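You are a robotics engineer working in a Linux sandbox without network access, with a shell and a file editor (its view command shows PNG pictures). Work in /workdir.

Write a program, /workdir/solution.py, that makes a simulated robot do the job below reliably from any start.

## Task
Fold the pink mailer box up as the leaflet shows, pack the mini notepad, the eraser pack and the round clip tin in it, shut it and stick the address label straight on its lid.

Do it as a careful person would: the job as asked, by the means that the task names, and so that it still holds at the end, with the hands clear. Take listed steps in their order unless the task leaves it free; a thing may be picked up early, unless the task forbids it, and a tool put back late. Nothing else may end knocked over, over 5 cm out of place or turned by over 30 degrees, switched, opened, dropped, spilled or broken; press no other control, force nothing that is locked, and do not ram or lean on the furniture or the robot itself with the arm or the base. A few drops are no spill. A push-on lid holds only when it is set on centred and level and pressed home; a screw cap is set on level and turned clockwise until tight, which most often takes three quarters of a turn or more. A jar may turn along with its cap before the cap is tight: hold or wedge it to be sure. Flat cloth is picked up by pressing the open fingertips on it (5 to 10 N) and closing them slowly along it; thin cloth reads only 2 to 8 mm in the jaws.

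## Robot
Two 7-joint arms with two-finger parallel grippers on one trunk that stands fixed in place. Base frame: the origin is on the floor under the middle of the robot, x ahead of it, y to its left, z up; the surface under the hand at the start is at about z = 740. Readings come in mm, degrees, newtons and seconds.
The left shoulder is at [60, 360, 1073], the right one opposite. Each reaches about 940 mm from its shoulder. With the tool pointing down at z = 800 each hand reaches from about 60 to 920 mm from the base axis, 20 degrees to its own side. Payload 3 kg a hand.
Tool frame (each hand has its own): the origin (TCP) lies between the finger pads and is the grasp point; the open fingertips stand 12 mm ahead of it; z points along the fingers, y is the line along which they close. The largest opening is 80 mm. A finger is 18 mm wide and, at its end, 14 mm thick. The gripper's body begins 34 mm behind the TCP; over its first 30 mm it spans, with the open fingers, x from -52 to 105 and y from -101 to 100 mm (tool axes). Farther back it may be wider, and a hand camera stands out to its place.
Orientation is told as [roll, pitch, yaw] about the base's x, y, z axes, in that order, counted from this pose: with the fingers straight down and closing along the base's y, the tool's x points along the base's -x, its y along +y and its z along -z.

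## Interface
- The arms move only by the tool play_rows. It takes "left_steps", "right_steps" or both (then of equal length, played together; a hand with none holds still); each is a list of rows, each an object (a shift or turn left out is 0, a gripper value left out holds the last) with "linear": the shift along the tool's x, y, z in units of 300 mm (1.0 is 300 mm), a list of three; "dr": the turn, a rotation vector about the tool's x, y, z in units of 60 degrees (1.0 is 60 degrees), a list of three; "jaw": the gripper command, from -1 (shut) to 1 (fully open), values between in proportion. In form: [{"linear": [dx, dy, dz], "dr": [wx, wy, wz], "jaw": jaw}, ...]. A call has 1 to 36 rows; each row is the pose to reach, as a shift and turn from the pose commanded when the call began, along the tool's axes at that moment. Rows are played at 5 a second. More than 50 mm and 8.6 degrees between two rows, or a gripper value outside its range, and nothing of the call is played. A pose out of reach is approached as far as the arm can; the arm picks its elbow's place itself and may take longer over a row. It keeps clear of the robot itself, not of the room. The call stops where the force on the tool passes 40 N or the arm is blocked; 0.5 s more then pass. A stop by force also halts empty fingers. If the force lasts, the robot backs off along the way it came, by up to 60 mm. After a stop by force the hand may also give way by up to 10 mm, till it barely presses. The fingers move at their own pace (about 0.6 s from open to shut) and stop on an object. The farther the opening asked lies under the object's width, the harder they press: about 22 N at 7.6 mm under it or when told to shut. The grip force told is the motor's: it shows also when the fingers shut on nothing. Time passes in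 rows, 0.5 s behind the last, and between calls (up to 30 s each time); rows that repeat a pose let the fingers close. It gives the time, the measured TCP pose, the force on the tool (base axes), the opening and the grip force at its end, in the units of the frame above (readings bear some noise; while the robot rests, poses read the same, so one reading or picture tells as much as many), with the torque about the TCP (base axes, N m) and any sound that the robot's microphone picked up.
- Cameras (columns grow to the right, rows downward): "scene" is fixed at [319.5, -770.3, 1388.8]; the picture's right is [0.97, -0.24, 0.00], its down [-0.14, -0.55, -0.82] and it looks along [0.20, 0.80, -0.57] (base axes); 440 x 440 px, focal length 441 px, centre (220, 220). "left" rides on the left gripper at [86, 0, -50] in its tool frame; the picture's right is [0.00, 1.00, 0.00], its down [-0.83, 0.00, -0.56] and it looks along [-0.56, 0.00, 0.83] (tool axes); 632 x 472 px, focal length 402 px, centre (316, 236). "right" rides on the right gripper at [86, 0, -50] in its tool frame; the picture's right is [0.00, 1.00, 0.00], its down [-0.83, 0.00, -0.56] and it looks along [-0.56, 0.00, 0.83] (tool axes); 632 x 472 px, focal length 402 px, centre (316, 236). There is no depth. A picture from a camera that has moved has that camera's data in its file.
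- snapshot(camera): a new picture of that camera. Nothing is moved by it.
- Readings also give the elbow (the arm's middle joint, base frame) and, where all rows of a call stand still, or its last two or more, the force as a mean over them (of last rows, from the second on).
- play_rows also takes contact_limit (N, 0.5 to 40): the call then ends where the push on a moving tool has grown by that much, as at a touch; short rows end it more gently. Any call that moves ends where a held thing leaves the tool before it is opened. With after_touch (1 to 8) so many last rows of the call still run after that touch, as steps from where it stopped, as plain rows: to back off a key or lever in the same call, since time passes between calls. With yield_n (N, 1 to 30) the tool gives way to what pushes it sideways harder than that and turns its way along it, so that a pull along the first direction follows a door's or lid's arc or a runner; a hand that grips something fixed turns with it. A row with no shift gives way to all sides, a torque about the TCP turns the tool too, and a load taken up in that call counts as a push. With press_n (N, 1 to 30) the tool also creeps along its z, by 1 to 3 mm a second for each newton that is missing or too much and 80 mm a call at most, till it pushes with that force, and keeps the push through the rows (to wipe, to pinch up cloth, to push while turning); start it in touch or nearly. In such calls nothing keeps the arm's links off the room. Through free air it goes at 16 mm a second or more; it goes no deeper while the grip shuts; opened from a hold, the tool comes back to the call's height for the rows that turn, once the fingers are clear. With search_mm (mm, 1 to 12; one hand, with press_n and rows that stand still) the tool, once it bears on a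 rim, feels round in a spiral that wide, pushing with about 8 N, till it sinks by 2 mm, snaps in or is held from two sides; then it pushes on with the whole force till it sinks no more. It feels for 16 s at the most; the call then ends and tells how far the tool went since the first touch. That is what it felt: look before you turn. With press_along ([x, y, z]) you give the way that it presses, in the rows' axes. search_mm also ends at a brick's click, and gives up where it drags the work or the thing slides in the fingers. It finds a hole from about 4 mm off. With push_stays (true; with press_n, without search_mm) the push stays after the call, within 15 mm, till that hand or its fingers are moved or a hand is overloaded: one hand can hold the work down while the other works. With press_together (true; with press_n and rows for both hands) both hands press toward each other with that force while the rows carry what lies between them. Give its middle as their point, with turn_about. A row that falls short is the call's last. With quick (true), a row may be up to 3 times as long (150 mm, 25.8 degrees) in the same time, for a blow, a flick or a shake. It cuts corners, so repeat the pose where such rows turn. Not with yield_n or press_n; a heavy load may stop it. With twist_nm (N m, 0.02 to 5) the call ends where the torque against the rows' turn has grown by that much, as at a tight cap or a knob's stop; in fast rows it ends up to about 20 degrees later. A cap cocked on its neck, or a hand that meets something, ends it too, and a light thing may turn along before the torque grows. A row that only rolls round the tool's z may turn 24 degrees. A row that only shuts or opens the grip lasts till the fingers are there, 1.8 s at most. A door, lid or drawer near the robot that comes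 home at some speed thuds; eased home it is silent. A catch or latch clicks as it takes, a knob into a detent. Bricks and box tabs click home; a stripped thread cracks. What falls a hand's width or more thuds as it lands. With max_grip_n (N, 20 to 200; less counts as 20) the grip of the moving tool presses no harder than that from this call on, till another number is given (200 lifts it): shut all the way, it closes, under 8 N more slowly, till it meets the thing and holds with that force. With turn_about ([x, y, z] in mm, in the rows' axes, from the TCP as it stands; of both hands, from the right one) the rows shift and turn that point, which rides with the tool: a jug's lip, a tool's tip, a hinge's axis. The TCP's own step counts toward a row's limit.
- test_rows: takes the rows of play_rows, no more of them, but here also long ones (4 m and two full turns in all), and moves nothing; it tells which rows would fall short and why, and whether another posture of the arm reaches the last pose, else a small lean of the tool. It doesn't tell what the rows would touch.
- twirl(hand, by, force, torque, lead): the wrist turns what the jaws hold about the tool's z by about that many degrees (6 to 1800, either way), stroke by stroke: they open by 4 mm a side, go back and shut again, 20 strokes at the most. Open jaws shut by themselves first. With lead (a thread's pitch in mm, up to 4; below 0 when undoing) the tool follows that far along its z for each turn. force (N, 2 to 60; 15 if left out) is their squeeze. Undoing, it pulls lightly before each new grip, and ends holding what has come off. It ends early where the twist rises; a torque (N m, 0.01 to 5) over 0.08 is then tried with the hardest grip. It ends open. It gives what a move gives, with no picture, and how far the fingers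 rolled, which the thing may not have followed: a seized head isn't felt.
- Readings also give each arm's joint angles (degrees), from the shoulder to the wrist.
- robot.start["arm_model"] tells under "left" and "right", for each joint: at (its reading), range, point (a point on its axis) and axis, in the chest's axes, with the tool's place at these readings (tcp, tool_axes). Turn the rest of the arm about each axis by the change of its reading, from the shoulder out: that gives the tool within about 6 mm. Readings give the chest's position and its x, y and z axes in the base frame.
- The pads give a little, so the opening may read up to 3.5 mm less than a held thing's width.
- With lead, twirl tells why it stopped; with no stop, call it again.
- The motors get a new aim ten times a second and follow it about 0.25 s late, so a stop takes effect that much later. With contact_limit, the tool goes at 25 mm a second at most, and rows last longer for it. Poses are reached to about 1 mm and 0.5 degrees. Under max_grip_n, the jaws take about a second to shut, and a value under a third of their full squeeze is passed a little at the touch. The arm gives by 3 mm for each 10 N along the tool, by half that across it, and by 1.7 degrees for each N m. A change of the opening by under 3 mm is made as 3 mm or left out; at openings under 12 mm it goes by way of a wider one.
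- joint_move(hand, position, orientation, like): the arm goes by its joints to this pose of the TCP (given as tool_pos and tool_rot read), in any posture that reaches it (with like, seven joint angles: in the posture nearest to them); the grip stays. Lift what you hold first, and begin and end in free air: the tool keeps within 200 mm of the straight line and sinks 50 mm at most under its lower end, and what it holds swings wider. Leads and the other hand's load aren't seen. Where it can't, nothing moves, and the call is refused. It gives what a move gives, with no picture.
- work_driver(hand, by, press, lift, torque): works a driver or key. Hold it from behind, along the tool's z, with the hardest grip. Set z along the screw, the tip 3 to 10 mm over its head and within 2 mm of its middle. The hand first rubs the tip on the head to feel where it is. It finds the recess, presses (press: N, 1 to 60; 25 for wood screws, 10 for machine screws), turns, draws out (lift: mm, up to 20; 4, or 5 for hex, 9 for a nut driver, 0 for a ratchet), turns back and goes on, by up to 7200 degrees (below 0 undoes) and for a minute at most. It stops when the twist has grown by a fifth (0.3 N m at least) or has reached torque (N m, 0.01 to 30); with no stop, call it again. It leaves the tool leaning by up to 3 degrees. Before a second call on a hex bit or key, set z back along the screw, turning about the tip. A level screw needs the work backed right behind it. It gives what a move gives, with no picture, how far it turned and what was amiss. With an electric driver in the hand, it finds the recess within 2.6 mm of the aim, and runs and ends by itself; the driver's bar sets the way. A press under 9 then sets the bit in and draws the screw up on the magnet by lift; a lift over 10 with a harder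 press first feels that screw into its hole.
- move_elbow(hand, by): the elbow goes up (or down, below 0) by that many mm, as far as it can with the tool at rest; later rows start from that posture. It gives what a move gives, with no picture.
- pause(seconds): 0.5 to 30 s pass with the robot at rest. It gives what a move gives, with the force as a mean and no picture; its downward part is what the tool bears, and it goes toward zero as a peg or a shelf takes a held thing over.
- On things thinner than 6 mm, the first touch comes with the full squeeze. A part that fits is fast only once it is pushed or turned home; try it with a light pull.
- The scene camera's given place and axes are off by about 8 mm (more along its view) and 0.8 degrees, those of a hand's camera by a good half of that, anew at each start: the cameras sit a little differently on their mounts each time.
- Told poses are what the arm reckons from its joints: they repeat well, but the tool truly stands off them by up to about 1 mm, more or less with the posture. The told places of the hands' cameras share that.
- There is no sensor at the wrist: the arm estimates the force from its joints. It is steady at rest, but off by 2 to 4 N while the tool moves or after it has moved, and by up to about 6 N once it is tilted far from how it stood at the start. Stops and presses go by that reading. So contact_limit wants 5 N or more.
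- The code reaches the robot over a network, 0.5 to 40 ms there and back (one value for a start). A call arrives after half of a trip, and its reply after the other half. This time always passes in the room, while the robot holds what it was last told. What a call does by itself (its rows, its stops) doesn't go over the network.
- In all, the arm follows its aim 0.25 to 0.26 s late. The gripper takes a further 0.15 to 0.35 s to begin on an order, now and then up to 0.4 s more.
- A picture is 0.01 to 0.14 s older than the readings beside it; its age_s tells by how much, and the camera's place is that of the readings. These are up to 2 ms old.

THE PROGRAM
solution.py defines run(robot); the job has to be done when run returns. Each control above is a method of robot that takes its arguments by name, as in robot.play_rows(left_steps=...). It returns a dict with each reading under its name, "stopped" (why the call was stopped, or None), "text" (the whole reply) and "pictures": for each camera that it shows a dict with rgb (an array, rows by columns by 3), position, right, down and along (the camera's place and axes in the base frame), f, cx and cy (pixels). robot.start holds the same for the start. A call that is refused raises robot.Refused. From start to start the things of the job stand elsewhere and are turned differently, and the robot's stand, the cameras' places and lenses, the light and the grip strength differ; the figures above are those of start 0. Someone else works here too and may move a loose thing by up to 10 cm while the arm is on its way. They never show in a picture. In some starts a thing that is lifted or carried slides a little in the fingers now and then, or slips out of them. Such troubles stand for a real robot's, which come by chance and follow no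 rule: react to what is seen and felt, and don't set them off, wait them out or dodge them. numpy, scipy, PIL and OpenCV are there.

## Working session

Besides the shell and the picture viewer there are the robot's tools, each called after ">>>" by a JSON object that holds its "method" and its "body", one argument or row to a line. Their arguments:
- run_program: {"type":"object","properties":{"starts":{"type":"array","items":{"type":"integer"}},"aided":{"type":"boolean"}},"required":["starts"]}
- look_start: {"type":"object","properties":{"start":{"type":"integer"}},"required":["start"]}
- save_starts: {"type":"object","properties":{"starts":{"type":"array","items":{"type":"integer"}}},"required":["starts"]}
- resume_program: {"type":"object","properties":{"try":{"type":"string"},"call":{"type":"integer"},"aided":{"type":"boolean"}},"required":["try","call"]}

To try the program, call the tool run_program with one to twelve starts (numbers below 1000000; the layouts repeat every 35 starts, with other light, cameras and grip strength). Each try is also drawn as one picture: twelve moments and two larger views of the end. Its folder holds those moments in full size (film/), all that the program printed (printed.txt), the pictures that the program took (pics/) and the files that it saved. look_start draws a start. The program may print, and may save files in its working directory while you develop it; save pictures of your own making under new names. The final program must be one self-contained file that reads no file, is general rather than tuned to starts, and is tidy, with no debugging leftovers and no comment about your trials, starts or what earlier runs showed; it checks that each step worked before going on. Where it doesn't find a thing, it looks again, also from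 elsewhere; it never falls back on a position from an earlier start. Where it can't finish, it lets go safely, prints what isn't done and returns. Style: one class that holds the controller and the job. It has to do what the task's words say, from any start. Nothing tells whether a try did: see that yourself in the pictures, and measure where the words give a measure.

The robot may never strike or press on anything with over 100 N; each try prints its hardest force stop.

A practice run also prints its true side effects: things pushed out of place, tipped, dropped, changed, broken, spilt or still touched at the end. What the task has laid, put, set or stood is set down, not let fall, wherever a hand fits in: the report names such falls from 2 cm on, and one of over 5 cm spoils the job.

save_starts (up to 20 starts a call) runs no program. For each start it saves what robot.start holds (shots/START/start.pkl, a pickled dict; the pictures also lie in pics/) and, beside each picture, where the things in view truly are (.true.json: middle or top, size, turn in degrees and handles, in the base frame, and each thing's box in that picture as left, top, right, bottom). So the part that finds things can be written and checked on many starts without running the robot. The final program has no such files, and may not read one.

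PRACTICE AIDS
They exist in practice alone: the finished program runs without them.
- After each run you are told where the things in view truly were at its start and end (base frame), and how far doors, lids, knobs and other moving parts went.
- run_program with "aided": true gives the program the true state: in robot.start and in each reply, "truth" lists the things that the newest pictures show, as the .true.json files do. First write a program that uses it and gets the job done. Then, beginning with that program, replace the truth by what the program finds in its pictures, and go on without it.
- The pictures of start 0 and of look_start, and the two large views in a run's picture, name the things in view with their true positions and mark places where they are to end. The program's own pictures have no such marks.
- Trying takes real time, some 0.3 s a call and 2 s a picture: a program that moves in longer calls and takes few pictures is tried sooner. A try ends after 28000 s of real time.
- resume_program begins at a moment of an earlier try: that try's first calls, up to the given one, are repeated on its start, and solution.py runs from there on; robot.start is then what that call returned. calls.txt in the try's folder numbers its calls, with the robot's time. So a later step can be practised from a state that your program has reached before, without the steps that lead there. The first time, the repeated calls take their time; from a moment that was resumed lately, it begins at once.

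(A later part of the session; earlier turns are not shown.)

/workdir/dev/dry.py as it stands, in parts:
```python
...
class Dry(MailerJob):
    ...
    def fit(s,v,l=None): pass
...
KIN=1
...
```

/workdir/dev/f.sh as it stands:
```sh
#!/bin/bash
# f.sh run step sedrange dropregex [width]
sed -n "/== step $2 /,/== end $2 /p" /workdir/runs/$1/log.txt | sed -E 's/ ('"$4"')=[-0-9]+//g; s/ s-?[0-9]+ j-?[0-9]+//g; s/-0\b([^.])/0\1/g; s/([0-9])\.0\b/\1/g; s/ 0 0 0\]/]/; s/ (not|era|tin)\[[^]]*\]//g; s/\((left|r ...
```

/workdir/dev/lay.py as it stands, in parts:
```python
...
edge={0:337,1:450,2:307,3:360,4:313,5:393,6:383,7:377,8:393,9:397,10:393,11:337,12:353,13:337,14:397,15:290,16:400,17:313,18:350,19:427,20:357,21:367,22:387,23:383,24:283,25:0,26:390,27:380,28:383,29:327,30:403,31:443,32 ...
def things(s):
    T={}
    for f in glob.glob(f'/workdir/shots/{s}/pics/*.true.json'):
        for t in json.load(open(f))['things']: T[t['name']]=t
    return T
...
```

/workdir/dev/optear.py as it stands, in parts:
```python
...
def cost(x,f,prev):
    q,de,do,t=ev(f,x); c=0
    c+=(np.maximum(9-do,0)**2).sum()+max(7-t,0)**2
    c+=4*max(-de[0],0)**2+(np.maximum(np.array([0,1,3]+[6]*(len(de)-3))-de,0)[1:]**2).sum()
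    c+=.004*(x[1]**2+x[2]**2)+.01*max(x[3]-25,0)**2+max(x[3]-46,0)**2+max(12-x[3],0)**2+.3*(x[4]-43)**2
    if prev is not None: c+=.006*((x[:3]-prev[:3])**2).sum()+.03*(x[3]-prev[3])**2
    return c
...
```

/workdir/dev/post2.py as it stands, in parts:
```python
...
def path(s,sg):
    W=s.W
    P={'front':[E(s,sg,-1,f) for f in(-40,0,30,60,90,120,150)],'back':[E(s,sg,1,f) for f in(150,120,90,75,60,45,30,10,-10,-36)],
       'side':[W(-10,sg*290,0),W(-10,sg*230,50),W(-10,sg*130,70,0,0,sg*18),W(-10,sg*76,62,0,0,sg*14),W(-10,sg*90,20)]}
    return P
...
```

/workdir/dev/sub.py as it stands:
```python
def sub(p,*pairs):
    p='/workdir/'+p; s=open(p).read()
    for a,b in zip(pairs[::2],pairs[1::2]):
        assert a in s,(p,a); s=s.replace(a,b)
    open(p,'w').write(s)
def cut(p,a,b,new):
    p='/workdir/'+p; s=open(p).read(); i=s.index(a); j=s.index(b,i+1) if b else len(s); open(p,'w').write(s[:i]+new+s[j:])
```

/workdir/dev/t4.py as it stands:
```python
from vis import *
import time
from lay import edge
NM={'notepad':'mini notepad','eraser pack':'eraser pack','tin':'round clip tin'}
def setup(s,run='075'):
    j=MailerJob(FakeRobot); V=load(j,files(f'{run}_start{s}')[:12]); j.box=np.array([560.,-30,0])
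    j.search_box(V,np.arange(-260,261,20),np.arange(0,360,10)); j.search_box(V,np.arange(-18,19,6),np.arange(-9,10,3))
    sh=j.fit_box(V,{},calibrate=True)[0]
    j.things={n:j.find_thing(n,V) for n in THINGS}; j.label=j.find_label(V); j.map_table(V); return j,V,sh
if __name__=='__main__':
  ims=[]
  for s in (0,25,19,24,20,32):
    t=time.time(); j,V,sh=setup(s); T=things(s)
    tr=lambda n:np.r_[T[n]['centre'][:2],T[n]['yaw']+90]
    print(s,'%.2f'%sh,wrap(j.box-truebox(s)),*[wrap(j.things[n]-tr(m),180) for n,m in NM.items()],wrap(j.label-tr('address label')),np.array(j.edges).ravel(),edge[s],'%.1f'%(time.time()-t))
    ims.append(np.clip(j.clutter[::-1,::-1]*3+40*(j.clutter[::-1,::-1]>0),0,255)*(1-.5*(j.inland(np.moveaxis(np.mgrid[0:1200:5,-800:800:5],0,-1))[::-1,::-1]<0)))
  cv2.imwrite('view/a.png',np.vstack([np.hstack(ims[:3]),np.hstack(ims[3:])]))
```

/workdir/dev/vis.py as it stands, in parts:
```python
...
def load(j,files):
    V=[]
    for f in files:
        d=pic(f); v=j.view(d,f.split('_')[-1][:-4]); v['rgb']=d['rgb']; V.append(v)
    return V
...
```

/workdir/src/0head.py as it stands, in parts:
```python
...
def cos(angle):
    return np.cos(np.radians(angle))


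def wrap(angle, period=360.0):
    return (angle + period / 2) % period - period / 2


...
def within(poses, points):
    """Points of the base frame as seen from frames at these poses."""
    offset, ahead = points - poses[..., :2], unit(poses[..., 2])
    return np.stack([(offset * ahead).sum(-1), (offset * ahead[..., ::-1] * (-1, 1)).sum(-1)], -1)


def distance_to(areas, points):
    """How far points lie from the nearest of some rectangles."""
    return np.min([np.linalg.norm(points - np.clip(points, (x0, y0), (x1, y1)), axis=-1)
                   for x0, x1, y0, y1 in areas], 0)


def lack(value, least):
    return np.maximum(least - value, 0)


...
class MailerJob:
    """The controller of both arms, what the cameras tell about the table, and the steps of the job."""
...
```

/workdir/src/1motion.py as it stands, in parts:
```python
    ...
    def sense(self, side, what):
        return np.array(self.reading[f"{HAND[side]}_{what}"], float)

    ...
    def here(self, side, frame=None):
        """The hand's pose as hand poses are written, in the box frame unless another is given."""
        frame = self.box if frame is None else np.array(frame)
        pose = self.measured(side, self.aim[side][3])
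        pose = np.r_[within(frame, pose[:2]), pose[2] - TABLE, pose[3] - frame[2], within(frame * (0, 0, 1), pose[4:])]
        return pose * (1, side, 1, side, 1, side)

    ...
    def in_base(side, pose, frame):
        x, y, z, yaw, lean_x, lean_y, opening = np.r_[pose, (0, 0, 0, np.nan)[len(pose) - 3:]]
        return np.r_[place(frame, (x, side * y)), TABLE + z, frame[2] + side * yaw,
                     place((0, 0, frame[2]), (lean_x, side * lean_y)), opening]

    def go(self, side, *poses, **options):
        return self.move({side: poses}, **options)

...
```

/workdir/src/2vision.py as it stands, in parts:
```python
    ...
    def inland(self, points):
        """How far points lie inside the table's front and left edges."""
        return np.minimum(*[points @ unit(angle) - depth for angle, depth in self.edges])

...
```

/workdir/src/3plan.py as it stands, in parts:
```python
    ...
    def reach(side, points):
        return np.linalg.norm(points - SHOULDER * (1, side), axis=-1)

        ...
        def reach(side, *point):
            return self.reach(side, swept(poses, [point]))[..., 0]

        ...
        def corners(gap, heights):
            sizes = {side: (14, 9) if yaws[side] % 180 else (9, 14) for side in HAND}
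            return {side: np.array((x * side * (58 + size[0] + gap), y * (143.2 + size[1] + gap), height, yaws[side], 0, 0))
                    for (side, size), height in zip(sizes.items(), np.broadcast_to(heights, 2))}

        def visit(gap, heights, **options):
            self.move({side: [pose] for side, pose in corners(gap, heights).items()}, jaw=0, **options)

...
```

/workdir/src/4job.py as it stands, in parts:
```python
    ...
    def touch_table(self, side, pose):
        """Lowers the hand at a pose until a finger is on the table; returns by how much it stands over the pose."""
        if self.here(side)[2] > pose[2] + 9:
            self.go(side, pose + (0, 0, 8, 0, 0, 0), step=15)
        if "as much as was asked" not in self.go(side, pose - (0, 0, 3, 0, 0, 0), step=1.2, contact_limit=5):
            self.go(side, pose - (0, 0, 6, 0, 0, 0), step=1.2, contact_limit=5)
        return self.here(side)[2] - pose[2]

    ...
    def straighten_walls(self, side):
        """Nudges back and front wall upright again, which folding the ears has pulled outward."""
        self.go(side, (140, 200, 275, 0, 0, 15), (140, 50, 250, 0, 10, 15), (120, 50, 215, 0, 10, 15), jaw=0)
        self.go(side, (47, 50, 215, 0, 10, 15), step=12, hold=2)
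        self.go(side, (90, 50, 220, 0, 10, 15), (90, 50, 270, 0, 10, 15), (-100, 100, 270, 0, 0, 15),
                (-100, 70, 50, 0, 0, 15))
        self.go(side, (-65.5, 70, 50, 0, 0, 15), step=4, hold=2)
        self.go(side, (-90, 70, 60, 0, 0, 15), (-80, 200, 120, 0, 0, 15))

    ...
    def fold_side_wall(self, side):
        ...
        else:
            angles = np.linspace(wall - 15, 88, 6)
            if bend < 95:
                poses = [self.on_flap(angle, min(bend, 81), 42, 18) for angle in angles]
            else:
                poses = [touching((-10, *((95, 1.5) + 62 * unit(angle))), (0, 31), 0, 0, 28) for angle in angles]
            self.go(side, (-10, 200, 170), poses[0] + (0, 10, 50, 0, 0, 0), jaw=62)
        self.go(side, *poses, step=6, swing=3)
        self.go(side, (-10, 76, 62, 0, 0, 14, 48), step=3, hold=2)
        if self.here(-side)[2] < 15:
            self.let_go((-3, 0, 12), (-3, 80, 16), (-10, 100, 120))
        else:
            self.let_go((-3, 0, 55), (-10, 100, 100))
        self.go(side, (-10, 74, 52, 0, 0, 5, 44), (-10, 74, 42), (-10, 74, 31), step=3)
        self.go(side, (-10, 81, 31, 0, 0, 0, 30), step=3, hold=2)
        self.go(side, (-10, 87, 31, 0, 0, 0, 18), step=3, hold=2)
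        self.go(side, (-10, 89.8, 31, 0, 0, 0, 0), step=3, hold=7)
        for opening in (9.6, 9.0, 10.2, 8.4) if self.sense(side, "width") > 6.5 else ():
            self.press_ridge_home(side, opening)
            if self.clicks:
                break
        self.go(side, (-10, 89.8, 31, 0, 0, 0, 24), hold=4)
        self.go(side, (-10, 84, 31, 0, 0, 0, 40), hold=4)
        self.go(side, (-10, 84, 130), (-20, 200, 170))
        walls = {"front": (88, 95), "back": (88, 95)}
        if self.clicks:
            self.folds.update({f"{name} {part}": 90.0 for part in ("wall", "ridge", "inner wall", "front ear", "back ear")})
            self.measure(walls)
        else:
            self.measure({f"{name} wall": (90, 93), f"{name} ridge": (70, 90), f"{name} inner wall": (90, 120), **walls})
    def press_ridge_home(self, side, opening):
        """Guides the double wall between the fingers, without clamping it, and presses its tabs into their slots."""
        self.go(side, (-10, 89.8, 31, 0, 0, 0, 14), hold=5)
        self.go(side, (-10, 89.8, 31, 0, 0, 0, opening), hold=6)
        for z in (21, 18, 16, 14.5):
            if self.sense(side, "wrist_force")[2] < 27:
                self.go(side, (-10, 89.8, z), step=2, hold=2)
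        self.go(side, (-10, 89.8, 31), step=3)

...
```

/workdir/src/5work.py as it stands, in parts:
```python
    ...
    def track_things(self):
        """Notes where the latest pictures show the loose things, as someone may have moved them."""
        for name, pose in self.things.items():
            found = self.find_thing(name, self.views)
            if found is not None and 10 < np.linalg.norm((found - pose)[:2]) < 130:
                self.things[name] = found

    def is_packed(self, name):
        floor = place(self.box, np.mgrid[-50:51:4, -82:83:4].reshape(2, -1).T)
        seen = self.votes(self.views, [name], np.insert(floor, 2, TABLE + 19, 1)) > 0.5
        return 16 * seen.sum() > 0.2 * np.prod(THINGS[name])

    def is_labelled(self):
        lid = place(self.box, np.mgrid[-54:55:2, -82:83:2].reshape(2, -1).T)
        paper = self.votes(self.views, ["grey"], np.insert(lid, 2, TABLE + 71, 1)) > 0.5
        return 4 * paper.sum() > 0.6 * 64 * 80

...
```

```bash
cd /workdir; cat src/3plan.py; sed -n '/^ELBOW\|^EAR_PATHS/,/^$/p' src/0head.py | cut -c1-150
```

```text
    # ------------------------------------------------------------------ finding room on the table

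    def crowding(self, poses, areas, gap):
        """By how much the tall things on the table come nearer than gap to areas of the box frame."""
        points = np.concatenate([along_outline(rectangle(*area), 40.0)[0] for area in areas]
                                + [rectangle(*area) for area in areas])
        return lack(self.room(swept(poses, points)).min(-1), gap)

    @staticmethod
    def reach(side, points):
        return np.linalg.norm(points - SHOULDER * (1, side), axis=-1)

    def in_the_way(self, poses, areas):
        return sum(distance_to(areas, within(poses, thing[:2])) < 50 for thing in self.things.values())

    def stage_cost(self, stage, poses):
        """How badly each of these poses of the box suits a stage of the work."""
        needs = STAGES[stage]
        x, y, heading = poses[..., 0], poses[..., 1], wrap(poses[..., 2])

        def reach(side, *point):
            return self.reach(side, swept(poses, [point]))[..., 0]

        cost = 0.15 * np.hypot(x - 500, y) + abs(heading)
        cost += 30 * self.crowding(poses, needs["card"] + needs["hands"], 12)
        cost += 10 * lack(self.inland(swept(poses, needs["rests"])).min(-1), 15)
        cost += 60 * self.in_the_way(poses, needs["card"] + needs["fingers"])
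        for pose in self.awkward.get(stage, []):
            cost += 20 * lack(np.linalg.norm(wrap(poses - pose) * (2, 1, 3), axis=-1), 35)
        if stage == "front wall":
            overhang = -self.inland(swept(poses, [(-125.7, -30), (-125.7, 30)]))
            cost += (2 * abs(overhang - 38) + 20 * lack(12, abs(overhang - 38))).max(-1)
            cost += 20 * lack(15, abs(wrap(heading - self.edges[0][0]))) + 30 * lack(x, 390) + 3 * lack(580, x)
            return cost + 5 * (lack(abs(y - 4.5 * heading) + 0.45 * (x - 400), 45) + lack(120, abs(y - 3.5 * heading)))
        if stage == "back wall":
            cost += 10 * lack(795, reach(RIGHT, 324, -10))
        if stage == "front crease":
            cost += 5 * lack(x, 490)
        if stage == "closing":
            cost += 10 * lack(distance_to(needs["card"], within(poses, place(self.label, (-125, 0)))), 130)
            cost += 10 * lack(595, x)
        for side, name in HAND.items():
            cost += 3 * lack(reach(side, -100, 130 * side), 345 if stage == "back wall" else 385)
            if stage == name + " side":
                cost += 5 * lack(x - 2.7 * side * heading, 535)
                cost += 20 * (lack(810, reach(side, 175, 50 * side)) + lack(785, reach(side, 215, 195 * side)))
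        return cost + 10 * lack(15, abs(heading))

    def corner_cost(self, poses, corner):
        """How awkward it is to have the left hand in this corner of the blank and the right one opposite."""
        left, right = np.moveaxis(swept(poses, [corner, np.negative(corner)]), -2, 0)
        cost = lack((left - right)[..., 1], 105)
        for side, point in ((LEFT, left), (RIGHT, right)):
            reach = self.reach(side, point)
            cost += 2 * lack(782, reach) + lack(reach, 250) + lack(self.room(point), 55)
        return cost

    def travel_cost(self, stage, poses):
        """What a millimetre of the way to a stage costs at each of these poses."""
        card = STAGES[stage]["card"]
        cost = self.crowding(poses, card, 15) + 2 * self.in_the_way(poses, card)
        cost += lack(self.inland(swept(poses, [(40, 0)]))[..., 0], 50)
        if stage == "front wall":
            cost += np.min([self.corner_cost(poses, (x, y)) for x in (-70, 70) for y in (-155, 155)], 0)
        return 0.15 * (1 + cost)

    def plan_route(self, stages):
        """For each of these stages the poses along which the box is slid to its place for that stage."""
        axes = [value + step * np.arange(min((low - value) // step, 0), max((high - value) // step, 0) + 1)
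                for value, low, high, step in ((self.box[0], 370, 720, 10), (self.box[1], -220, 200, 12))]
        axes.append(self.box[2] + (np.arange(0, 360, 5) if abs(self.box[2]) > 50 else np.arange(-50, 51, 5)))
        poses = np.stack(np.meshgrid(*axes, indexing="ij"), -1)
        numbers = np.arange(poses[..., 0].size).reshape(poses.shape[:3])
        poses = poses.reshape(-1, 3)
        starts = np.tile(numbers.ravel(), 13)
        ends = np.concatenate([np.roll(numbers, np.subtract(shift, 1), (0, 1, 2)).ravel()
                               for shift in list(np.ndindex(3, 3, 3))[:13]])
        gaps = poses[ends] - poses[starts]
        lengths = np.linalg.norm(np.c_[gaps[:, :2], 3 * wrap(gaps[:, 2])], axis=1)
        starts, ends, lengths = starts[lengths < 25], ends[lengths < 25], lengths[lengths < 25]

        source = len(poses)
        total = np.where(np.linalg.norm(poses - self.box, axis=1) < 1e-6, 1.0, 1e9)
        trace = []
        for stage in stages:
            travel = self.travel_cost(stage, poses)
            graph = sparse.csr_matrix((np.r_[lengths * (travel[starts] + travel[ends]) / 2, total],
                                       (np.r_[starts, np.full(source, source)], np.r_[ends, np.arange(source)])),
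                                      shape=(source + 1, source + 1))
            moved, before = dijkstra(graph, directed=False, indices=source, return_predecessors=True)
            trace.append((before, moved[:-1] + 70 < total))
            total = np.minimum(total, moved[:-1] + 70) + self.stage_cost(stage, poses)
        route, way = {}, [total.argmin()]
        for stage, (before, moves) in zip(stages[::-1], trace[::-1]):
            way = way[:1]
            while moves[way[-1]] and before[way[0]] != source:
                way.insert(0, before[way[0]])
            route[stage] = poses[way]
            route[stage][:, 2] = np.unwrap(wrap(poses[way, 2]), period=360)
        return route

    def blocks(self, route, points):
        """Whether things at these points would be in the way on a route."""
        return np.any([(distance_to(STAGES[stage]["card"], within(way, points[..., None, :])).min(-1) < 50)
                       | (distance_to(STAGES[stage]["fingers"] or FLAT, within(way[-1], points)) < 50)
                       for stage, way in route.items()], 0)

    def free_spot(self, name, route):
        """A place near a thing where it is out of the way and can be picked up again."""
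        spots = np.mgrid[300:860:10, -100:500:10].reshape(2, -1).T.astype(float)
        cost = 0.1 * np.linalg.norm(spots - self.things[name][:2], axis=1) + lack(spots[:, 1], 200)
        cost += 10 * (lack(self.inland(spots), 50) + lack(self.room(spots), 120) + lack(750, self.reach(LEFT, spots)))
        for other, thing in self.things.items():
            cost += 10 * lack(np.linalg.norm(spots - thing[:2], axis=1), 110) * (other != name)
        for shift in rectangle(-12, 12, -12, 12):
            cost += sum(100.0 * self.blocks({stage: way}, spots + shift) for stage, way in route.items())
        return spots[cost.argmin()]

    def go_to_stage(self, stage):
        """Sets aside what is in the way and slides the box to where this stage can be done."""
        for _ in range(8):
            self.track_things()
            route = self.plan_route(list(STAGES)[list(STAGES).index(stage):])
            way = route[stage]
            for name in [name for name, thing in self.things.items() if self.blocks({stage: way}, thing[:2])]:
                self.set_aside(name, self.free_spot(name, route))
            if len(way) == 1:
                return
            self.let_go()
            self.elbows_up()
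            if self.folds["front"] < 45:
                self.slide_blank(way)
            else:
                self.slide_box(way)
            self.measure()
            if np.linalg.norm(wrap(self.box - way[-1]) * (1, 0.5, 1.5)) < 7:
                return
        raise Stuck("the box does not come to its place")

    def slide(self, holds, way):
        """Moves the hands, which keep their poses in the box frame, so that the box follows a way."""
        way = np.linspace(way[:-1], way[1:], 2, endpoint=False, axis=1).reshape(-1, 3).tolist() + [way[-1]]
        way = ndimage.uniform_filter1d(np.pad(way, ((2, 2), (0, 0)), "edge"), 5, axis=0)
        self.follow({side: [self.in_base(side, pose, frame) for frame in way] for side, pose in holds.items()}, hold=1)
        self.box = way[-1]

    def slide_blank(self, way):
        """Cages the flat blank with the shut fingers in two opposite corners, and slides it as far as they can."""
        def merit(cost):
            count = max(np.argmax(np.r_[cost, np.inf] > 10), 2)
            return cost[:count].max() - 3 * count, count

        choices = []
        for x, y in rectangle(-1, 1, -1, 1):
            cost, yaws = self.corner_cost(way, (70 * x, 155 * y)) + 5 * (x * y * (way[-1, 2] - way[0, 2]) < -10), {}
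            for side in HAND:
                options = []
                for yaw in range(-360, 361, 90):
                    hands = np.c_[swept(way, [(72 * x * side, 160 * y * side)])[:, 0], way[:, 2] + side * yaw]
                    own = side * hands[:, 2]
                    extra = self.crowding(hands, [(-31, 31, -102, 102), (-110, 54, -25, 25)], 15) \
                        + lack(own, -160) + lack(80, own) + 0.01 * abs(own + 30)
                    options.append((merit(extra), yaw, extra))
                _, yaws[side], extra = min(options, key=lambda option: option[0])
                cost = cost + extra
            choices.append((merit(cost), x, y, yaws))
        (_, count), x, y, yaws = min(choices, key=lambda choice: choice[0])

        def corners(gap, heights):
            sizes = {side: (14, 9) if yaws[side] % 180 else (9, 14) for side in HAND}
            return {side: np.array((x * side * (58 + size[0] + gap), y * (143.2 + size[1] + gap), height, yaws[side], 0, 0))
                    for (side, size), height in zip(sizes.items(), np.broadcast_to(heights, 2))}

        def visit(gap, heights, **options):
            self.move({side: [pose] for side, pose in corners(gap, heights).items()}, jaw=0, **options)

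        self.box = way[0]
        visit(5, 140, hold=1)
        self.fit([self.snap(side) for side in HAND])
        if np.linalg.norm((self.box - way[0]) * (1, 1, 3)) < 12:
            visit(5, 12, step=30)
            for leg in np.array_split(way[1:count], (count + 4) // 6):
                heights = [self.touch_table(side, pose) + 1.0 for side, pose in corners(4, 0).items()]
                visit(4, heights)
                visit(0.5, heights, step=2)
                self.slide(corners(0.5, heights), np.r_[[self.box], leg])
                visit(4, heights, step=2)
            visit(4, 12, step=6)
            visit(4, 140)
        self.box[2] = wrap(self.box[2])

    def slide_box(self, way):
        """Takes the box by its upright front wall and slides it."""
        side = LEFT if way[:, 1].mean() < 0 else RIGHT
        angle = self.folds["front"] + 2

        def wall(height, opening):
            x, z = (-56.5, 1.5) + height * unit(180 - angle)
            return x, 35, z, -90, angle - 90, 0, opening

        self.go(side, (-110, 130, 190, -90, angle - 90, 0, 44), wall(110, 44))
        self.go(side, wall(46, 44), step=20)
        self.go(side, wall(46, 0), hold=5)
        if self.sense(side, "width") > 0.8:
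            self.slide({side: wall(46, 0)}, way)
        self.go(side, wall(46, 44), hold=4)
        self.go(side, wall(110, 44), (-110, 130, 190, -90, angle - 90, 0, 44))
ELBOW_OUT, ELBOW_UP, ELBOW_IN = -45, 0, 65
LOOK = (-25, 185, 275, -60, -5, 9, 80)
SURVEY = ((470, 250, 350, 0, 22, 0, 80), (600, 200, 260, -90), (600, 230, 270), (600, 180, 270, 90, 0, 25),
          (560, 200, 320, 0, 25))

EAR_PATHS = {
    "front": np.array([(-40, 0, -18, 3, 30, 44, 90), (0, 0, -18, 3, 30, 44, 90), (25, 0, -18, 6, 30, 45, 90),
                       (50, 0, -16, 10, 30, 45, 90), (75, 0, -10, 12, 30, 45, 90), (100, 0, -4, 12, 30, 44, 90),
                       (125, 0, 2, 12, 30, 42, 86), (160, 0, 12, 10, 30, 37, 78)]),
    "back": np.array([(-36, -127, 23, 29, 38, 42, 87), (-10, -111, 9, 35, 38, 42, 88), (10, -93, -2, 39, 38, 42, 90),
                      (30, -69, -12, 36, 37, 43, 90), (45, -47, -17, 34, 37, 43, 90), (60, -25, -23, 27, 37, 42, 90),
                      (75, -6, -24, 17, 39, 42, 90), (90, 10, -25, 13, 41, 42, 90), (110, 11, -18, 5, 44, 43, 87),
                      (130, 3, -21, 2, 42, 39, 82), (160, -8, -30, 2, 40, 38, 76)])}
```

```bash
cd /workdir; for s in 2 24; do dev/f.sh 081_start$s 1 '1,200p' 'xx' 200 | grep -B4 "passed its limit" | head -6; echo; done; dev/f.sh 081_start5 1 '1,200p' 'xx' 220 | grep "route\|passed\|true\|slide:" | head -24; head -3 runs/081_start5/printed.txt | cut -c1-200
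```

```text
slide_blank:850 l[-72 163 140 0 0 -0.4] F[3 -2 2] w0 r[71 162 139 0 0.5 0] F[0 -2 0] w0 box[468 29 7]
0.88 [468 29 7.2] | true box[468 29 7] | err [0.5 -0.4 0]
slide_blank:853 l[-72 161 11.9 -0.3 0 0] F[1 -2 1] w0 r[73 162 12.9] F[0 -1 1] w0 box[468 29 7]
touch_table:1026 l[-70 161 7.8] F[2 -2 1] w0 box[468 29 7]
touch_table:1027 l[-70 161 0.6] F[2 -2 0] w2 box[468 27 7] row 10  force on the tool passed its limit at 40 N (the readings are from after the stop)
--

slide_blank:850 l[-78 157 141 -90 0 0] F[-2 0 1] w0 r[71 162 139] F[0 0 -3] w0 box[458 -59 48]
0.75 [459 -59 49] | true box[458 -59 48] | err [0.6 0 0.6]
slide_blank:853 l[-77 157 11.4 -90 0 0] F[0 0 2] w0 r[72 162 11.8 0.3 0 0] F[0 1 -2] w0 box[458 -59 48]
touch_table:1026 l[-76 156 8.4 -90 0 0] F[-1 0 2] w0 box[458 -59 48]
touch_table:1027 l[-76 157 0.7 -90 0 0] F[0 1 1] w10 box[458 -58 48] row 9  force on the tool passed its limit at 40 N (the readings are from after the stop)

0.90 [675 -77 157] | true box[676 -78 157] | err [-0.8 0.7 0]
slide:816 l[64 -144 0.6 -95 0 0] F[1 2 0] w0 r[-54 -173 0.9 95 0 0] F[2 -1 1] w0 box[666 -88 152]
1.00 [666 -87 152] | true box[666 -88 152] | err [-0.4 1.5 0.3]
0.89 [665 -87 152] | true box[666 -88 152] | err [-0.5 0.9 0.3]
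slide:816 l[62 -144 0.6 -95 0 0] F[2 -1 2] w0 r[-55 -174 1.1 95 0 0] F[2 1 -1] w0 box[657 -98 148]
1.00 [656 -96 148] | true box[657 -98 148] | err [-1 1.5 -0.5]
0.90 [656 -97 148] | true box[657 -98 148] | err [-1 1 -0.5]
slide:816 l[61 -143 0.8 -95 0 0] F[1 -1 0] w0 r[-57 -174 1.1 95 0 0] F[3 -1 -1] w0 box[647 -108 143]
1.00 [646 -107 143] | true box[647 -108 143] | err [-0.5 1.3 0]
1.00 [647 -107 143] | true box[647 -108 143] | err [-0.3 0.5 0]
slide:816 l[12.3 -101 0.9 -115 0 0] F[1 2 -2] w0 r[17.6 -239 1.3 205 0 0] F[2 0 0] w0 box[597 -155 118]
slide:816 l[25 -125 0.7 -115 -0.3 0] F[0 1 -1] w0 r[29 -215 1.5 205 0 0] F[2 1 -1] w0 box[548 -155 93]
1.00 [548 -153 93] | true box[548 -155 93] | err [-0.4 1.6 0]
1.00 [548 -153 93] | true box[548 -155 93] | err [0 1.6 0]
0.84 [548 -154 93] | true box[548 -155 93] | err [0 1.4 0]
slide:816 l[46 -133 0.8 -100 0 0] F[1 0 0] w0 r[-37 -197 1.5 9.9 0 0] F[2 0 0] w0 box[519 -154 83]
1.00 [519 -153 83] | true box[519 -154 83] | err [0 1.2 0]
0.91 [520 -153 83] | true box[519 -154 83] | err [0.8 0.6 0]
slide:816 l[75 146 -5.3 -95 -0.5 0] F[-2 2 0] w0 r[-92 152 1.9 185 0 0] F[3 -1 -1] w0 box[520 -160 80]
1.00 [519 -159 80] | true box[520 -160 80] | err [-0.6 0.9 -0.3]
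0.91 [520 -160 80] | true box[520 -160 80] | err [0.5 0.5 -0.3]
slide:816 l[78 153 -4.4 -96 0.6 0] F[-14 -13 0] w0 r[-81 149 1.5 185 0 0] F[3 0 -1] w0 box[516 -161 78]
1.00 [518 -160 78] | true box[518 -161 78] | err [0 0.7 -0.4]
0.91 [519 -161 78] | true box[518 -161 78] | err [1.2 0 -0.3]
40 survey [675 -77 157] [0 392 -90 -352] [580 -450 18.4]
raise the front wall: the box does not come to its place
  ! slide 816 row 8 (left hand): the force on the tool passed its limit at 49 N (the readings are from after the stop)
```

```bash
cd /workdir; cat dev/dry.py; cat dev/lay.py | head -30; grep -n "def inland" -A8 src/2vision.py; grep -n "def room" -A8 src/2vision.py
```

```text
from vis import *
import t4,arm,time,sys,inspect
LO,HI=np.array(arm.AM['right']['range']).T; GAP=160
def gap(q):
    C=[]
    for h in q:
        p,R,P,A=arm.fk(h,q[h]); C.append(np.concatenate([np.linspace(a,b,7) for a,b in zip([P[1],P[3],P[5],P[6]-110*R[:,2]],[P[3],P[5],P[6]-110*R[:,2],P[6]+30*R[:,2]])]))
    return np.linalg.norm(C[0][:,None]-C[1],axis=2).min()
class Fake:
    class Refused(Exception): pass
    def __init__(s):
        s.start=dict(FakeRobot.start); s.r=dict(s.start); s.t=0; s.psi={'left':0,'right':0}; s.worst={}; s.said=[]
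        s.q={h:np.array(s.r[h+'_joint angles']) for h in s.psi}
    def play_rows(s,**k):
        for h in('left','right'):
            if h+'_steps' not in k: continue
            R=Rotation.from_euler('xyz',s.r[h+'_tool_rot'],degrees=True).as_matrix()@FINGERS_DOWN; p=np.array(s.r[h+'_tool_pos']); a=np.zeros(3); b=Rotation.identity()
            assert len(k[h+'_steps'])<=36
            for row in k[h+'_steps']:
                d=np.array(row['linear'])*300; r=Rotation.from_rotvec(np.array(row['dr'])*60,degrees=True)
                assert np.linalg.norm(d-a)<=50 and (r*b.inv()).magnitude()<np.radians(8.6); a,b=d,r
                if 'jaw' in row: s.r[h+'_width']=max((row['jaw']+1)*40,50 if s.who() in('pick_up',) else 3)
                if KIN: s.q[h],e,_=arm.ik(h,p+R@d,R@r.as_matrix(),s.q[h],it=5); s.note(h,min(e,99),p+R@d,R@r.as_matrix())
            s.r[h+'_tool_pos']=p+R@d; s.r[h+'_tool_rot']=Rotation.from_matrix(R@r.as_matrix()@FINGERS_DOWN).as_euler('xyz',degrees=True)
            s.q[h]=arm.ik(h,p+R@d,R@r.as_matrix(),s.q[h])[0]; s.r[h+'_joint angles']=s.q[h]
            n=len(k[h+'_steps'])
        if KIN:
            d=gap(s.q); key=s.who()+'.gap'
            if d<s.worst.get(key,(GAP,))[0]: s.worst[key]=(d,0)
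        s.t+=n/5+.5
        return dict(s.r,text='click as much as was asked',stopped=None)
    def note(s,h,e,p,R):
        if e>8 and s.who() not in s.said and len(s.said)<3: s.said.append(s.who()); print('\n   !',s.who(),h,(p+12*R[:,2]-(0,0,740)).round(),np.round(attitude(R,0)),s.q[h].round(),end='')
        m=np.minimum(s.q[h]-LO,HI-s.q[h]); w=(-e,m.argmin()+1); key=s.who()+'.'+h[0]
        if w<s.worst.get(key,(-2,)): s.worst[key]=w
    def who(s):
        f=sys._getframe(2)
        while f.f_code.co_name in ('move','go','follow','carry','push','visit','hold_down','rise','reach_to','who','note','play_rows','touch_table'): f=f.f_back
        return f.f_code.co_name
    def joint_move(s,hand,like,**k):
        s.q[hand]=np.array(like); s.psi[hand]=arm.swivel(hand,arm.fk(hand,like)[2]); s.r[hand+'_joint angles']=like; s.t+=2; s.swings=getattr(s,'swings',0)+1; return dict(s.r)
class Dry(MailerJob):
    def snap(s,side): return None
    def fit(s,v,l=None): pass
    def find_thing(s,n,v): return s.things[n].copy()
    def find_label(s,v,height=75): return s.label
    def survey(s): pass
    def set_aside(s,n,spot): print(' park',n[:3],spot,end=''); super().set_aside(n,spot)
    def slide(s,h,w): print(' %s%s'%('cage' if len(h)>1 else '>',w[-1].round().astype(int)),end=''); super().slide(h,w)
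KIN=1
rep=lambda f:' '.join('%s:%.0f/%d'%(k.replace('fold_','').replace('_wall',''),*v[:2]) for k,v in f.worst.items())
for st in map(int,sys.argv[1:]):
    j0,V,sh=t4.setup(st); f=Fake(); j=Dry(f)
    for k in 'box things label edges clutter'.split(): setattr(j,k,getattr(j0,k))
    print(st,j.box,end=''); j.work(); print('\n  t=%.0f'%f.t,rep(f)[:200],flush=True)
import json,glob,numpy as np
edge={0:337,1:450,2:307,3:360,4:313,5:393,6:383,7:377,8:393,9:397,10:393,11:337,12:353,13:337,14:397,15:290,16:400,17:313,18:350,19:427,20:357,21:367,22:387,23:383,24:283,25:0,26:390,27:380,28:383,29:327,30:403,31:443,32:470,33:437,34:337}
def things(s):
    T={}
    for f in glob.glob(f'/workdir/shots/{s}/pics/*.true.json'):
        for t in json.load(open(f))['things']: T[t['name']]=t
    return T
if __name__=='__main__':
  for s in range(35):
    T=things(s); b=T.get('pink mailer box')
    if not b: print(s,'?'); continue
    h=(b['yaw']+90+180)%360-180; c=np.array(b['centre'][:2]); R=np.array([[np.cos(np.radians(h)),np.sin(np.radians(h))],[-np.sin(np.radians(h)),np.cos(np.radians(h))]])
    o=''
    for n in ('label feeder','mini notepad','eraser pack','round clip tin'):
        if n in T: o+=' %s(%4d,%4d)'%(n.split()[-1][:3],*(R@(np.array(T[n]['centre'][:2])-c)))
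    print('%2d c(%3d,%4d) h%4d edge%3d tuck(%3d,%4d)'%(s,*c,h,edge[s],*(c+R.T@[297,0])),o)
277:    def inland(self, points):
278-        """How far points lie inside the table's front and left edges."""
279-        return np.minimum(*[points @ unit(angle) - depth for angle, depth in self.edges])
280-
281-    def room(self, points):
282-        """How far points are from the tall things on the table."""
283-        rows, columns = (points[..., 0] / 5 + 0.5).astype(np.int16), (points[..., 1] / 5 + 160.5).astype(np.int16)
284-        return self.clutter[rows.clip(0, 239), columns.clip(0, 319)]
285-
281:    def room(self, points):
282-        """How far points are from the tall things on the table."""
283-        rows, columns = (points[..., 0] / 5 + 0.5).astype(np.int16), (points[..., 1] / 5 + 160.5).astype(np.int16)
284-        return self.clutter[rows.clip(0, 239), columns.clip(0, 319)]
285-
```

```bash
cd /workdir; python - <<'EOF'
import sys; sys.path.insert(0,'dev')
from sub import *
sub('dev/dry.py','def fit(s,v,l=None): pass','def fit(s,v,l=None): return 1\n    def track_things(s): pass\n    def is_packed(s,n): return 1\n    def is_labelled(s): return 1',"print(' %s%s'%('cage' if len(h)>1 else '>',w[-1].round().astype(int)),end='')","print(' %s%s'%('c' if len(h)>1 else '>',','.join(map(str,w[-1].round().astype(int)))),end='')",'KIN=1','import os; KIN=int(os.environ.get("KIN",1))')
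sub('src/3plan.py','''            count = max(np.argmax(np.r_[cost, np.inf] > 10), 2)''','''            count = np.argmax(np.r_[cost, np.inf] > max(10, cost[:2].max() + 3))''',
'(14, 9) if yaws[side] % 180 else (9, 14)','(16, 9) if yaws[side] % 180 else (9, 16)','corners(gap, heights).items()}, jaw=0,','corners(gap, heights).items()}, jaw=4,',
'''                heights = [self.touch_table(side, pose) + 1.0 for side, pose in corners(4, 0).items()]
''','''                heights = [skimming(side, pose) for side, pose in corners(4, 0).items()]
''','''        self.box = way[0]
        visit(5, 140''','''        def skimming(side, pose):
            over_table = self.inland(self.in_base(side, pose, self.box)[:2]) > 25
            return self.touch_table(side, pose) + 1.0 if over_table else 1.6

        self.box = way[0]
        visit(5, 140''','lack(785, reach(side, 215','lack(772, reach(side, 215','for _ in range(8):\n            self.track_things()','for _ in range(12):\n            self.track_things()',
'"""Cages the flat blank with the shut fingers','"""Cages the flat blank with the fingers')
sub('src/4job.py','''        self.go(side, (140, 200, 275, 0, 0, 15), (140, 50, 250, 0, 10, 15), (120, 50, 215, 0, 10, 15), jaw=0)
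''','''        x = max(90 + 69 * cos(self.folds["back"]) + 173 * cos(self.folds["back"] + self.folds["lid"]), 130)
        self.go(side, (140, 200, 275, 0, 0, 15), (x, 50, 260, 0, 10, 15), (x - 5, 50, 215, 0, 10, 15), jaw=0)
''','(9.6, 9.0, 10.2, 8.4)','(9.1, 8.6, 9.5, 8.9, 8.2, 9.3)',
'''            self.press_ridge_home(side, opening)
            if self.clicks:
''','''            self.press_ridge_home(side, opening)
            if self.clicks:
                self.press_ridge_home(side, 13)
''','''        self.go(side, (-10, 89.8, 31, 0, 0, 0, 14), hold=5)
        self.go(side, (-10, 89.8, 31, 0, 0, 0, opening), hold=6)
''','''        if self.sense(side, "width") < opening + 3 < 15:
            self.go(side, (-10, 89.8, 31, 0, 0, 0, 14), hold=5)
        self.go(side, (-10, 89.8, 31, 0, 0, 0, opening), hold=6)
''','''        self.go(side, (-10, 76, 62, 0, 0, 14, 48), step=3, hold=2)
''','''        if wall < 30 or bend < 95:
            self.go(side, (-10, 76, 62, 0, 0, 14, 48), step=3, hold=2)
        else:
            self.go(side, (-10, 74, 55, 0, 0, 20, 50), (-10, 76, 39, 0, 0, 17, 44), step=3, hold=2)
''','''        self.go(side, (-10, 74, 52, 0, 0, 5, 44), (-10, 74, 42), (-10, 74, 31), step=3)
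''','''        self.go(side, (-10, 74, min(self.here(side)[2], 52), 0, 0, 5, 44), (-10, 74, 31), step=3)
''')
EOF
for s in 5 14 18 29 9 24; do (KIN=0 timeout 900 python dev/dry.py $s > /tmp/dry$s.txt 2>&1 &) ; done; sleep 100; cat /tmp/dry{5,14,18,29,9,24}.txt | cut -c1-700
```

```text
Traceback (most recent call last):
  File "/workdir/dev/dry.py", line 56, in <module>
    j0,V,sh=t4.setup(st); f=Fake(); j=Dry(f)
            ~~~~~~~~^^^^
  File "/workdir/dev/t4.py", line 7, in setup
    j.search_box(V,np.arange(-260,261,20),np.arange(0,360,10)); j.search_box(V,np.arange(-18,19,6),np.arange(-9,10,3))
    ~~~~~~~~~~~~^^^^^^^^^^^^^^^^^^^^^^^^^^^^^^^^^^^^^^^^^^^^^^
  File "src", line 570, in search_box
AttributeError: 'int' object has no attribute 'sum'
Traceback (most recent call last):
  File "/workdir/dev/dry.py", line 56, in <module>
    j0,V,sh=t4.setup(st); f=Fake(); j=Dry(f)
            ~~~~~~~~^^^^
  File "/workdir/dev/t4.py", line 7, in setup
    j.search_box(V,np.arange(-260,261,20),np.arange(0,360,10)); j.search_box(V,np.arange(-18,19,6),np.arange(-9,10,3))
    ~~~~~~~~~~~~^^^^^^^^^^^^^^^^^^^^^^^^^^^^^^^^^^^^^^^^^^^^^^
  File "src", line 570, in search_box
AttributeError: 'int' object has no attribute 'sum'
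Traceback (most recent call last):
  File "/workdir/dev/dry.py", line 56, in <module>
    j0,V,sh=t4.setup(st); f=Fake(); j=Dry(f)
            ~~~~~~~~^^^^
  File "/workdir/dev/t4.py", line 7, in setup
    j.search_box(V,np.arange(-260,261,20),np.arange(0,360,10)); j.search_box(V,np.arange(-18,19,6),np.arange(-9,10,3))
    ~~~~~~~~~~~~^^^^^^^^^^^^^^^^^^^^^^^^^^^^^^^^^^^^^^^^^^^^^^
  File "src", line 570, in search_box
AttributeError: 'int' object has no attribute 'sum'
Traceback (most recent call last):
  File "/workdir/dev/dry.py", line 56, in <module>
    j0,V,sh=t4.setup(st); f=Fake(); j=Dry(f)
            ~~~~~~~~^^^^
  File "/workdir/dev/t4.py", line 7, in setup
    j.search_box(V,np.arange(-260,261,20),np.arange(0,360,10)); j.search_box(V,np.arange(-18,19,6),np.arange(-9,10,3))
    ~~~~~~~~~~~~^^^^^^^^^^^^^^^^^^^^^^^^^^^^^^^^^^^^^^^^^^^^^^
  File "src", line 570, in search_box
AttributeError: 'int' object has no attribute 'sum'
Traceback (most recent call last):
  File "/workdir/dev/dry.py", line 56, in <module>
    j0,V,sh=t4.setup(st); f=Fake(); j=Dry(f)
            ~~~~~~~~^^^^
  File "/workdir/dev/t4.py", line 7, in setup
    j.search_box(V,np.arange(-260,261,20),np.arange(0,360,10)); j.search_box(V,np.arange(-18,19,6),np.arange(-9,10,3))
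    ~~~~~~~~~~~~^^^^^^^^^^^^^^^^^^^^^^^^^^^^^^^^^^^^^^^^^^^^^^
  File "src", line 570, in search_box
AttributeError: 'int' object has no attribute 'sum'
Traceback (most recent call last):
  File "/workdir/dev/dry.py", line 56, in <module>
    j0,V,sh=t4.setup(st); f=Fake(); j=Dry(f)
            ~~~~~~~~^^^^
  File "/workdir/dev/t4.py", line 8, in setup
    sh=j.fit_box(V,{},calibrate=True)[0]
       ~~~~~~~~~~~~~~~~~~~~~~~~~~~~~~^^^
IndexError: invalid index to scalar variable.
```

```bash
cd /workdir; cat dev/t4.py | head -20; cat dev/vis.py | head -40; ls runs | grep -c . ; ls shots | head -3
```

```text
from vis import *
import time
from lay import edge
NM={'notepad':'mini notepad','eraser pack':'eraser pack','tin':'round clip tin'}
def setup(s,run='075'):
    j=MailerJob(FakeRobot); V=load(j,files(f'{run}_start{s}')[:12]); j.box=np.array([560.,-30,0])
    j.search_box(V,np.arange(-260,261,20),np.arange(0,360,10)); j.search_box(V,np.arange(-18,19,6),np.arange(-9,10,3))
    sh=j.fit_box(V,{},calibrate=True)[0]
    j.things={n:j.find_thing(n,V) for n in THINGS}; j.label=j.find_label(V); j.map_table(V); return j,V,sh
if __name__=='__main__':
  ims=[]
  for s in (0,25,19,24,20,32):
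    t=time.time(); j,V,sh=setup(s); T=things(s)
    tr=lambda n:np.r_[T[n]['centre'][:2],T[n]['yaw']+90]
    print(s,'%.2f'%sh,wrap(j.box-truebox(s)),*[wrap(j.things[n]-tr(m),180) for n,m in NM.items()],wrap(j.label-tr('address label')),np.array(j.edges).ravel(),edge[s],'%.1f'%(time.time()-t))
    ims.append(np.clip(j.clutter[::-1,::-1]*3+40*(j.clutter[::-1,::-1]>0),0,255)*(1-.5*(j.inland(np.moveaxis(np.mgrid[0:1200:5,-800:800:5],0,-1))[::-1,::-1]<0)))
  cv2.imwrite('view/a.png',np.vstack([np.hstack(ims[:3]),np.hstack(ims[3:])]))
import sys,glob,json,re,cv2,numpy as np,pickle
sys.path.insert(0,'/workdir/dev'); np.set_printoptions(precision=1,suppress=True,linewidth=200)
from lay import things
src=''.join(open(f).read() for f in sorted(glob.glob('/workdir/src/[0-8]*.py')))
exec(compile(src,'src','exec'),globals())
class FakeRobot:
    start=pickle.load(open('/workdir/shots/0/start.pkl','rb'))
def pic(p):
    d=json.load(open(p[:-4]+'.json')); d['rgb']=cv2.imread(p)[:,:,::-1].copy(); return d
def load(j,files):
    V=[]
    for f in files:
        d=pic(f); v=j.view(d,f.split('_')[-1][:-4]); v['rgb']=d['rgb']; V.append(v)
    return V
def files(run): return sorted(f for f in glob.glob(f'/workdir/runs/{run}/pics/*.png') if re.search(r'\d_(left|right).png',f))
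def truebox(s):
    t=things(s)['pink mailer box']; return np.array([*t['centre'][:2],wrap(t['yaw']+90)])
def draw(j,v,reach=4):
    im=v['rgb'][:,:,::-1].copy()
    for M,t,p in zip(*j.panel_frames(),PANELS.values()):
        c=np.c_[p[3],np.full(len(p[3]),1.5)]@M.T+t; cv2.polylines(im,[np.round(j.project(v,c)*8).astype('i4')],True,(255,255,0),1,cv2.LINE_AA,3)
    for q in j.match_outline(v,reach)[3]: cv2.circle(im,tuple(np.round(q).astype(int).tolist()),1,(0,255,255),-1)
    return im
101
0
1
10
```

```bash
cd /workdir; sed -n '/def map_table/,/def inland/p' src/2vision.py; sed -n '/^STAGES/,/^$/p;/^FLAT/,/^STAGES/p' src/0head.py | cut -c1-160; python - <<'EOF'
import json,glob
T={}
for s in (5,14):
  for f in glob.glob(f'/workdir/shots/{s}/pics/*.true.json'):
    for t in json.load(open(f))['things']: T[t['name']]=t
print([k for k in T if 'mailer' not in k])
EOF
```

```text
    def map_table(self, views):
        """Finds the table's front and left edges, and how far each place is from anything tall."""
        cells = np.insert(np.moveaxis(np.mgrid[0:1200:5, -800:800:5], 0, -1).astype(float), 2, TABLE, 2)
        wood = self.votes(views, ["wood"], cells)
        bare = ndimage.binary_opening(wood > 0.6, iterations=2)
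        taken = np.zeros(bare.shape, np.uint8)
        outlines = [place(self.box, panel[3]) for panel in PANELS.values()]
        outlines += [place(pose, rectangle(-45, 45, -35, 35)) for pose in self.things.values()]
        for outline in outlines:
            cv2.fillPoly(taken, [np.round((outline[:, ::-1] + (800, 0)) / 5).astype(np.int32)], 1)
        taken = ndimage.binary_dilation(taken, iterations=3)
        parts = ndimage.label(bare | taken)[0]
        top = parts == parts[int(self.box[0] / 5), int(self.box[1] / 5 + 160)]

        table = top & ~taken & (wood > 0.5 * self.votes(views, ["wood", "grey"], cells))
        floor = ~top & (self.votes(views, ["grey"], cells) > 0.6)
        rim = cells[table & ndimage.binary_dilation(floor, iterations=2)][:, :2]

        def edge(angle):
            depths = rim @ unit(angle)
            counts = np.histogram(depths, np.arange(-1000, 1000, 3))[0]
            counts = np.convolve(counts, np.ones(3), "same")
            counts[np.arange(-1000, 997, 3) > np.percentile(cells[table][:, :2] @ unit(angle), 5)] = 0
            return counts.max(), -1003 + 3 * counts.argmax()

        angle = max(np.arange(-60, 60.1, 0.5), key=lambda angle: edge(angle)[0] + edge(angle - 90)[0])
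        self.edges = [(angle - flip, edge(angle - flip)[1]) for flip in (0, 90)]
        free = ndimage.binary_closing(top | (self.inland(cells[..., :2]) < 12), iterations=2, border_value=1)
        free &= distance_to([(-22, 105, -60, 60)], within(self.label, cells[..., :2])) > 0
        self.clutter = 5 * ndimage.distance_transform_edt(free) - 15 * ndimage.distance_transform_edt(~free)

    def inland(self, points):
FLAT = [(-126, 235, -143, 143), (-58, 58, -239, 239), (235, 298, -78, 78)]
STAGES = {
STAGES = {
    "front wall": {"card": FLAT + [(-90, 90, -175, 175)], "fingers": [], "hands": [(-220, -60, -90, 90)],
                   "rests": [(-50, -30), (-50, 30)]},
    "back wall": {"card": FLAT, "fingers": [(297, 335, -65, 45)], "hands": [(290, 365, -125, 105)],
                  "rests": [(-20, -15), (-40, 204)]},
    "front crease": {"card": [(-126, 80, -143, 143), (-58, 58, -239, 239)], "fingers": [],
                     "hands": [(-190, 20, -200, 80), (-110, 110, 160, 290)], "rests": [(-20, -15), (-40, 204)]},
    "right side": {"card": [(-80, 80, -143, 143), (-58, 58, -239, 239)], "fingers": [(-25, 5, -345, -236)],
                   "hands": [(-125, 50, -395, -140), (30, 200, -300, -140)], "rests": [(-20, -250), (-20, 150)]},
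    "left side": {"card": [(-80, 80, -100, 143), (-58, 58, 0, 239)], "fingers": [(-25, 5, 236, 345)],
                  "hands": [(-125, 50, -220, 395), (30, 200, 140, 300)], "rests": [(-20, 255), (-25, -93)]},
    "closing": {"card": [(-60, 60, -95, 95)], "fingers": [(-140, 145, -180, 180), (-35, 145, -225, 225)],
                "hands": [(-110, 215, -230, 230)], "rests": [(-45, 93), (-45, -93)]}}

['mini notepad', 'eraser pack', 'round clip tin', 'address label', 'label feeder']
```

```bash
cd /workdir; cat > dev/t4.py <<'EOF'
from vis import *
from lay import edge
NM={'notepad':'mini notepad','eraser pack':'eraser pack','tin':'round clip tin'}
def setup(s):
    j=MailerJob(FakeRobot); R=sorted(r for r in glob.glob(f'/workdir/runs/*_start*/states.pkl') if int(r.split('start')[1].split('/')[0])%35==s)
    import zlib
    for r in R[::-1]:
        st=pickle.load(open(r,'rb'))
        if 1 in st: j.__dict__.update(pickle.loads(zlib.decompress(st[1]))); return j,0,0
    T=things(s); tr=lambda n:np.r_[T[n]['centre'][:2],wrap(T[n]['yaw']+90)]
    j.box=tr('pink mailer box'); j.things={n:tr(m) for n,m in NM.items()}; j.label=tr('address label'); j.edges=[(0,edge[s] or 337),(-90,-400)]
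    cells=np.moveaxis(np.mgrid[0:1200:5,-800:800:5],0,-1).astype(float)
    free=distance_to([(-22,105,-60,60)],within(j.label,cells))>0
    j.clutter=5*ndimage.distance_transform_edt(free)-15*ndimage.distance_transform_edt(~free); return j,0,0
EOF
nproc; for s in 5 14 18 29 9 24; do (KIN=0 timeout 900 python dev/dry.py $s > /tmp/dry$s.txt 2>&1 &) ; done; sleep 90; cat /tmp/dry{5,14,18,29,9,24}.txt | cut -c1-700
```

```text
2
29 [ 553. -179.   55.] park era [640. 220.] park tin [380. 230.] c513,-143,35 c463,-119,20 c413,-71,0 >473,-71,0 >573,-119,0 >573,-71,0
  t=935 
9 [621.6 -49.7  63.4] c562,-62,58 c512,-110,33 c502,-122,8 c492,-122,-2 >612,34,-12 >562,-26,-7 park not [630. 260.]
  t=930 
```

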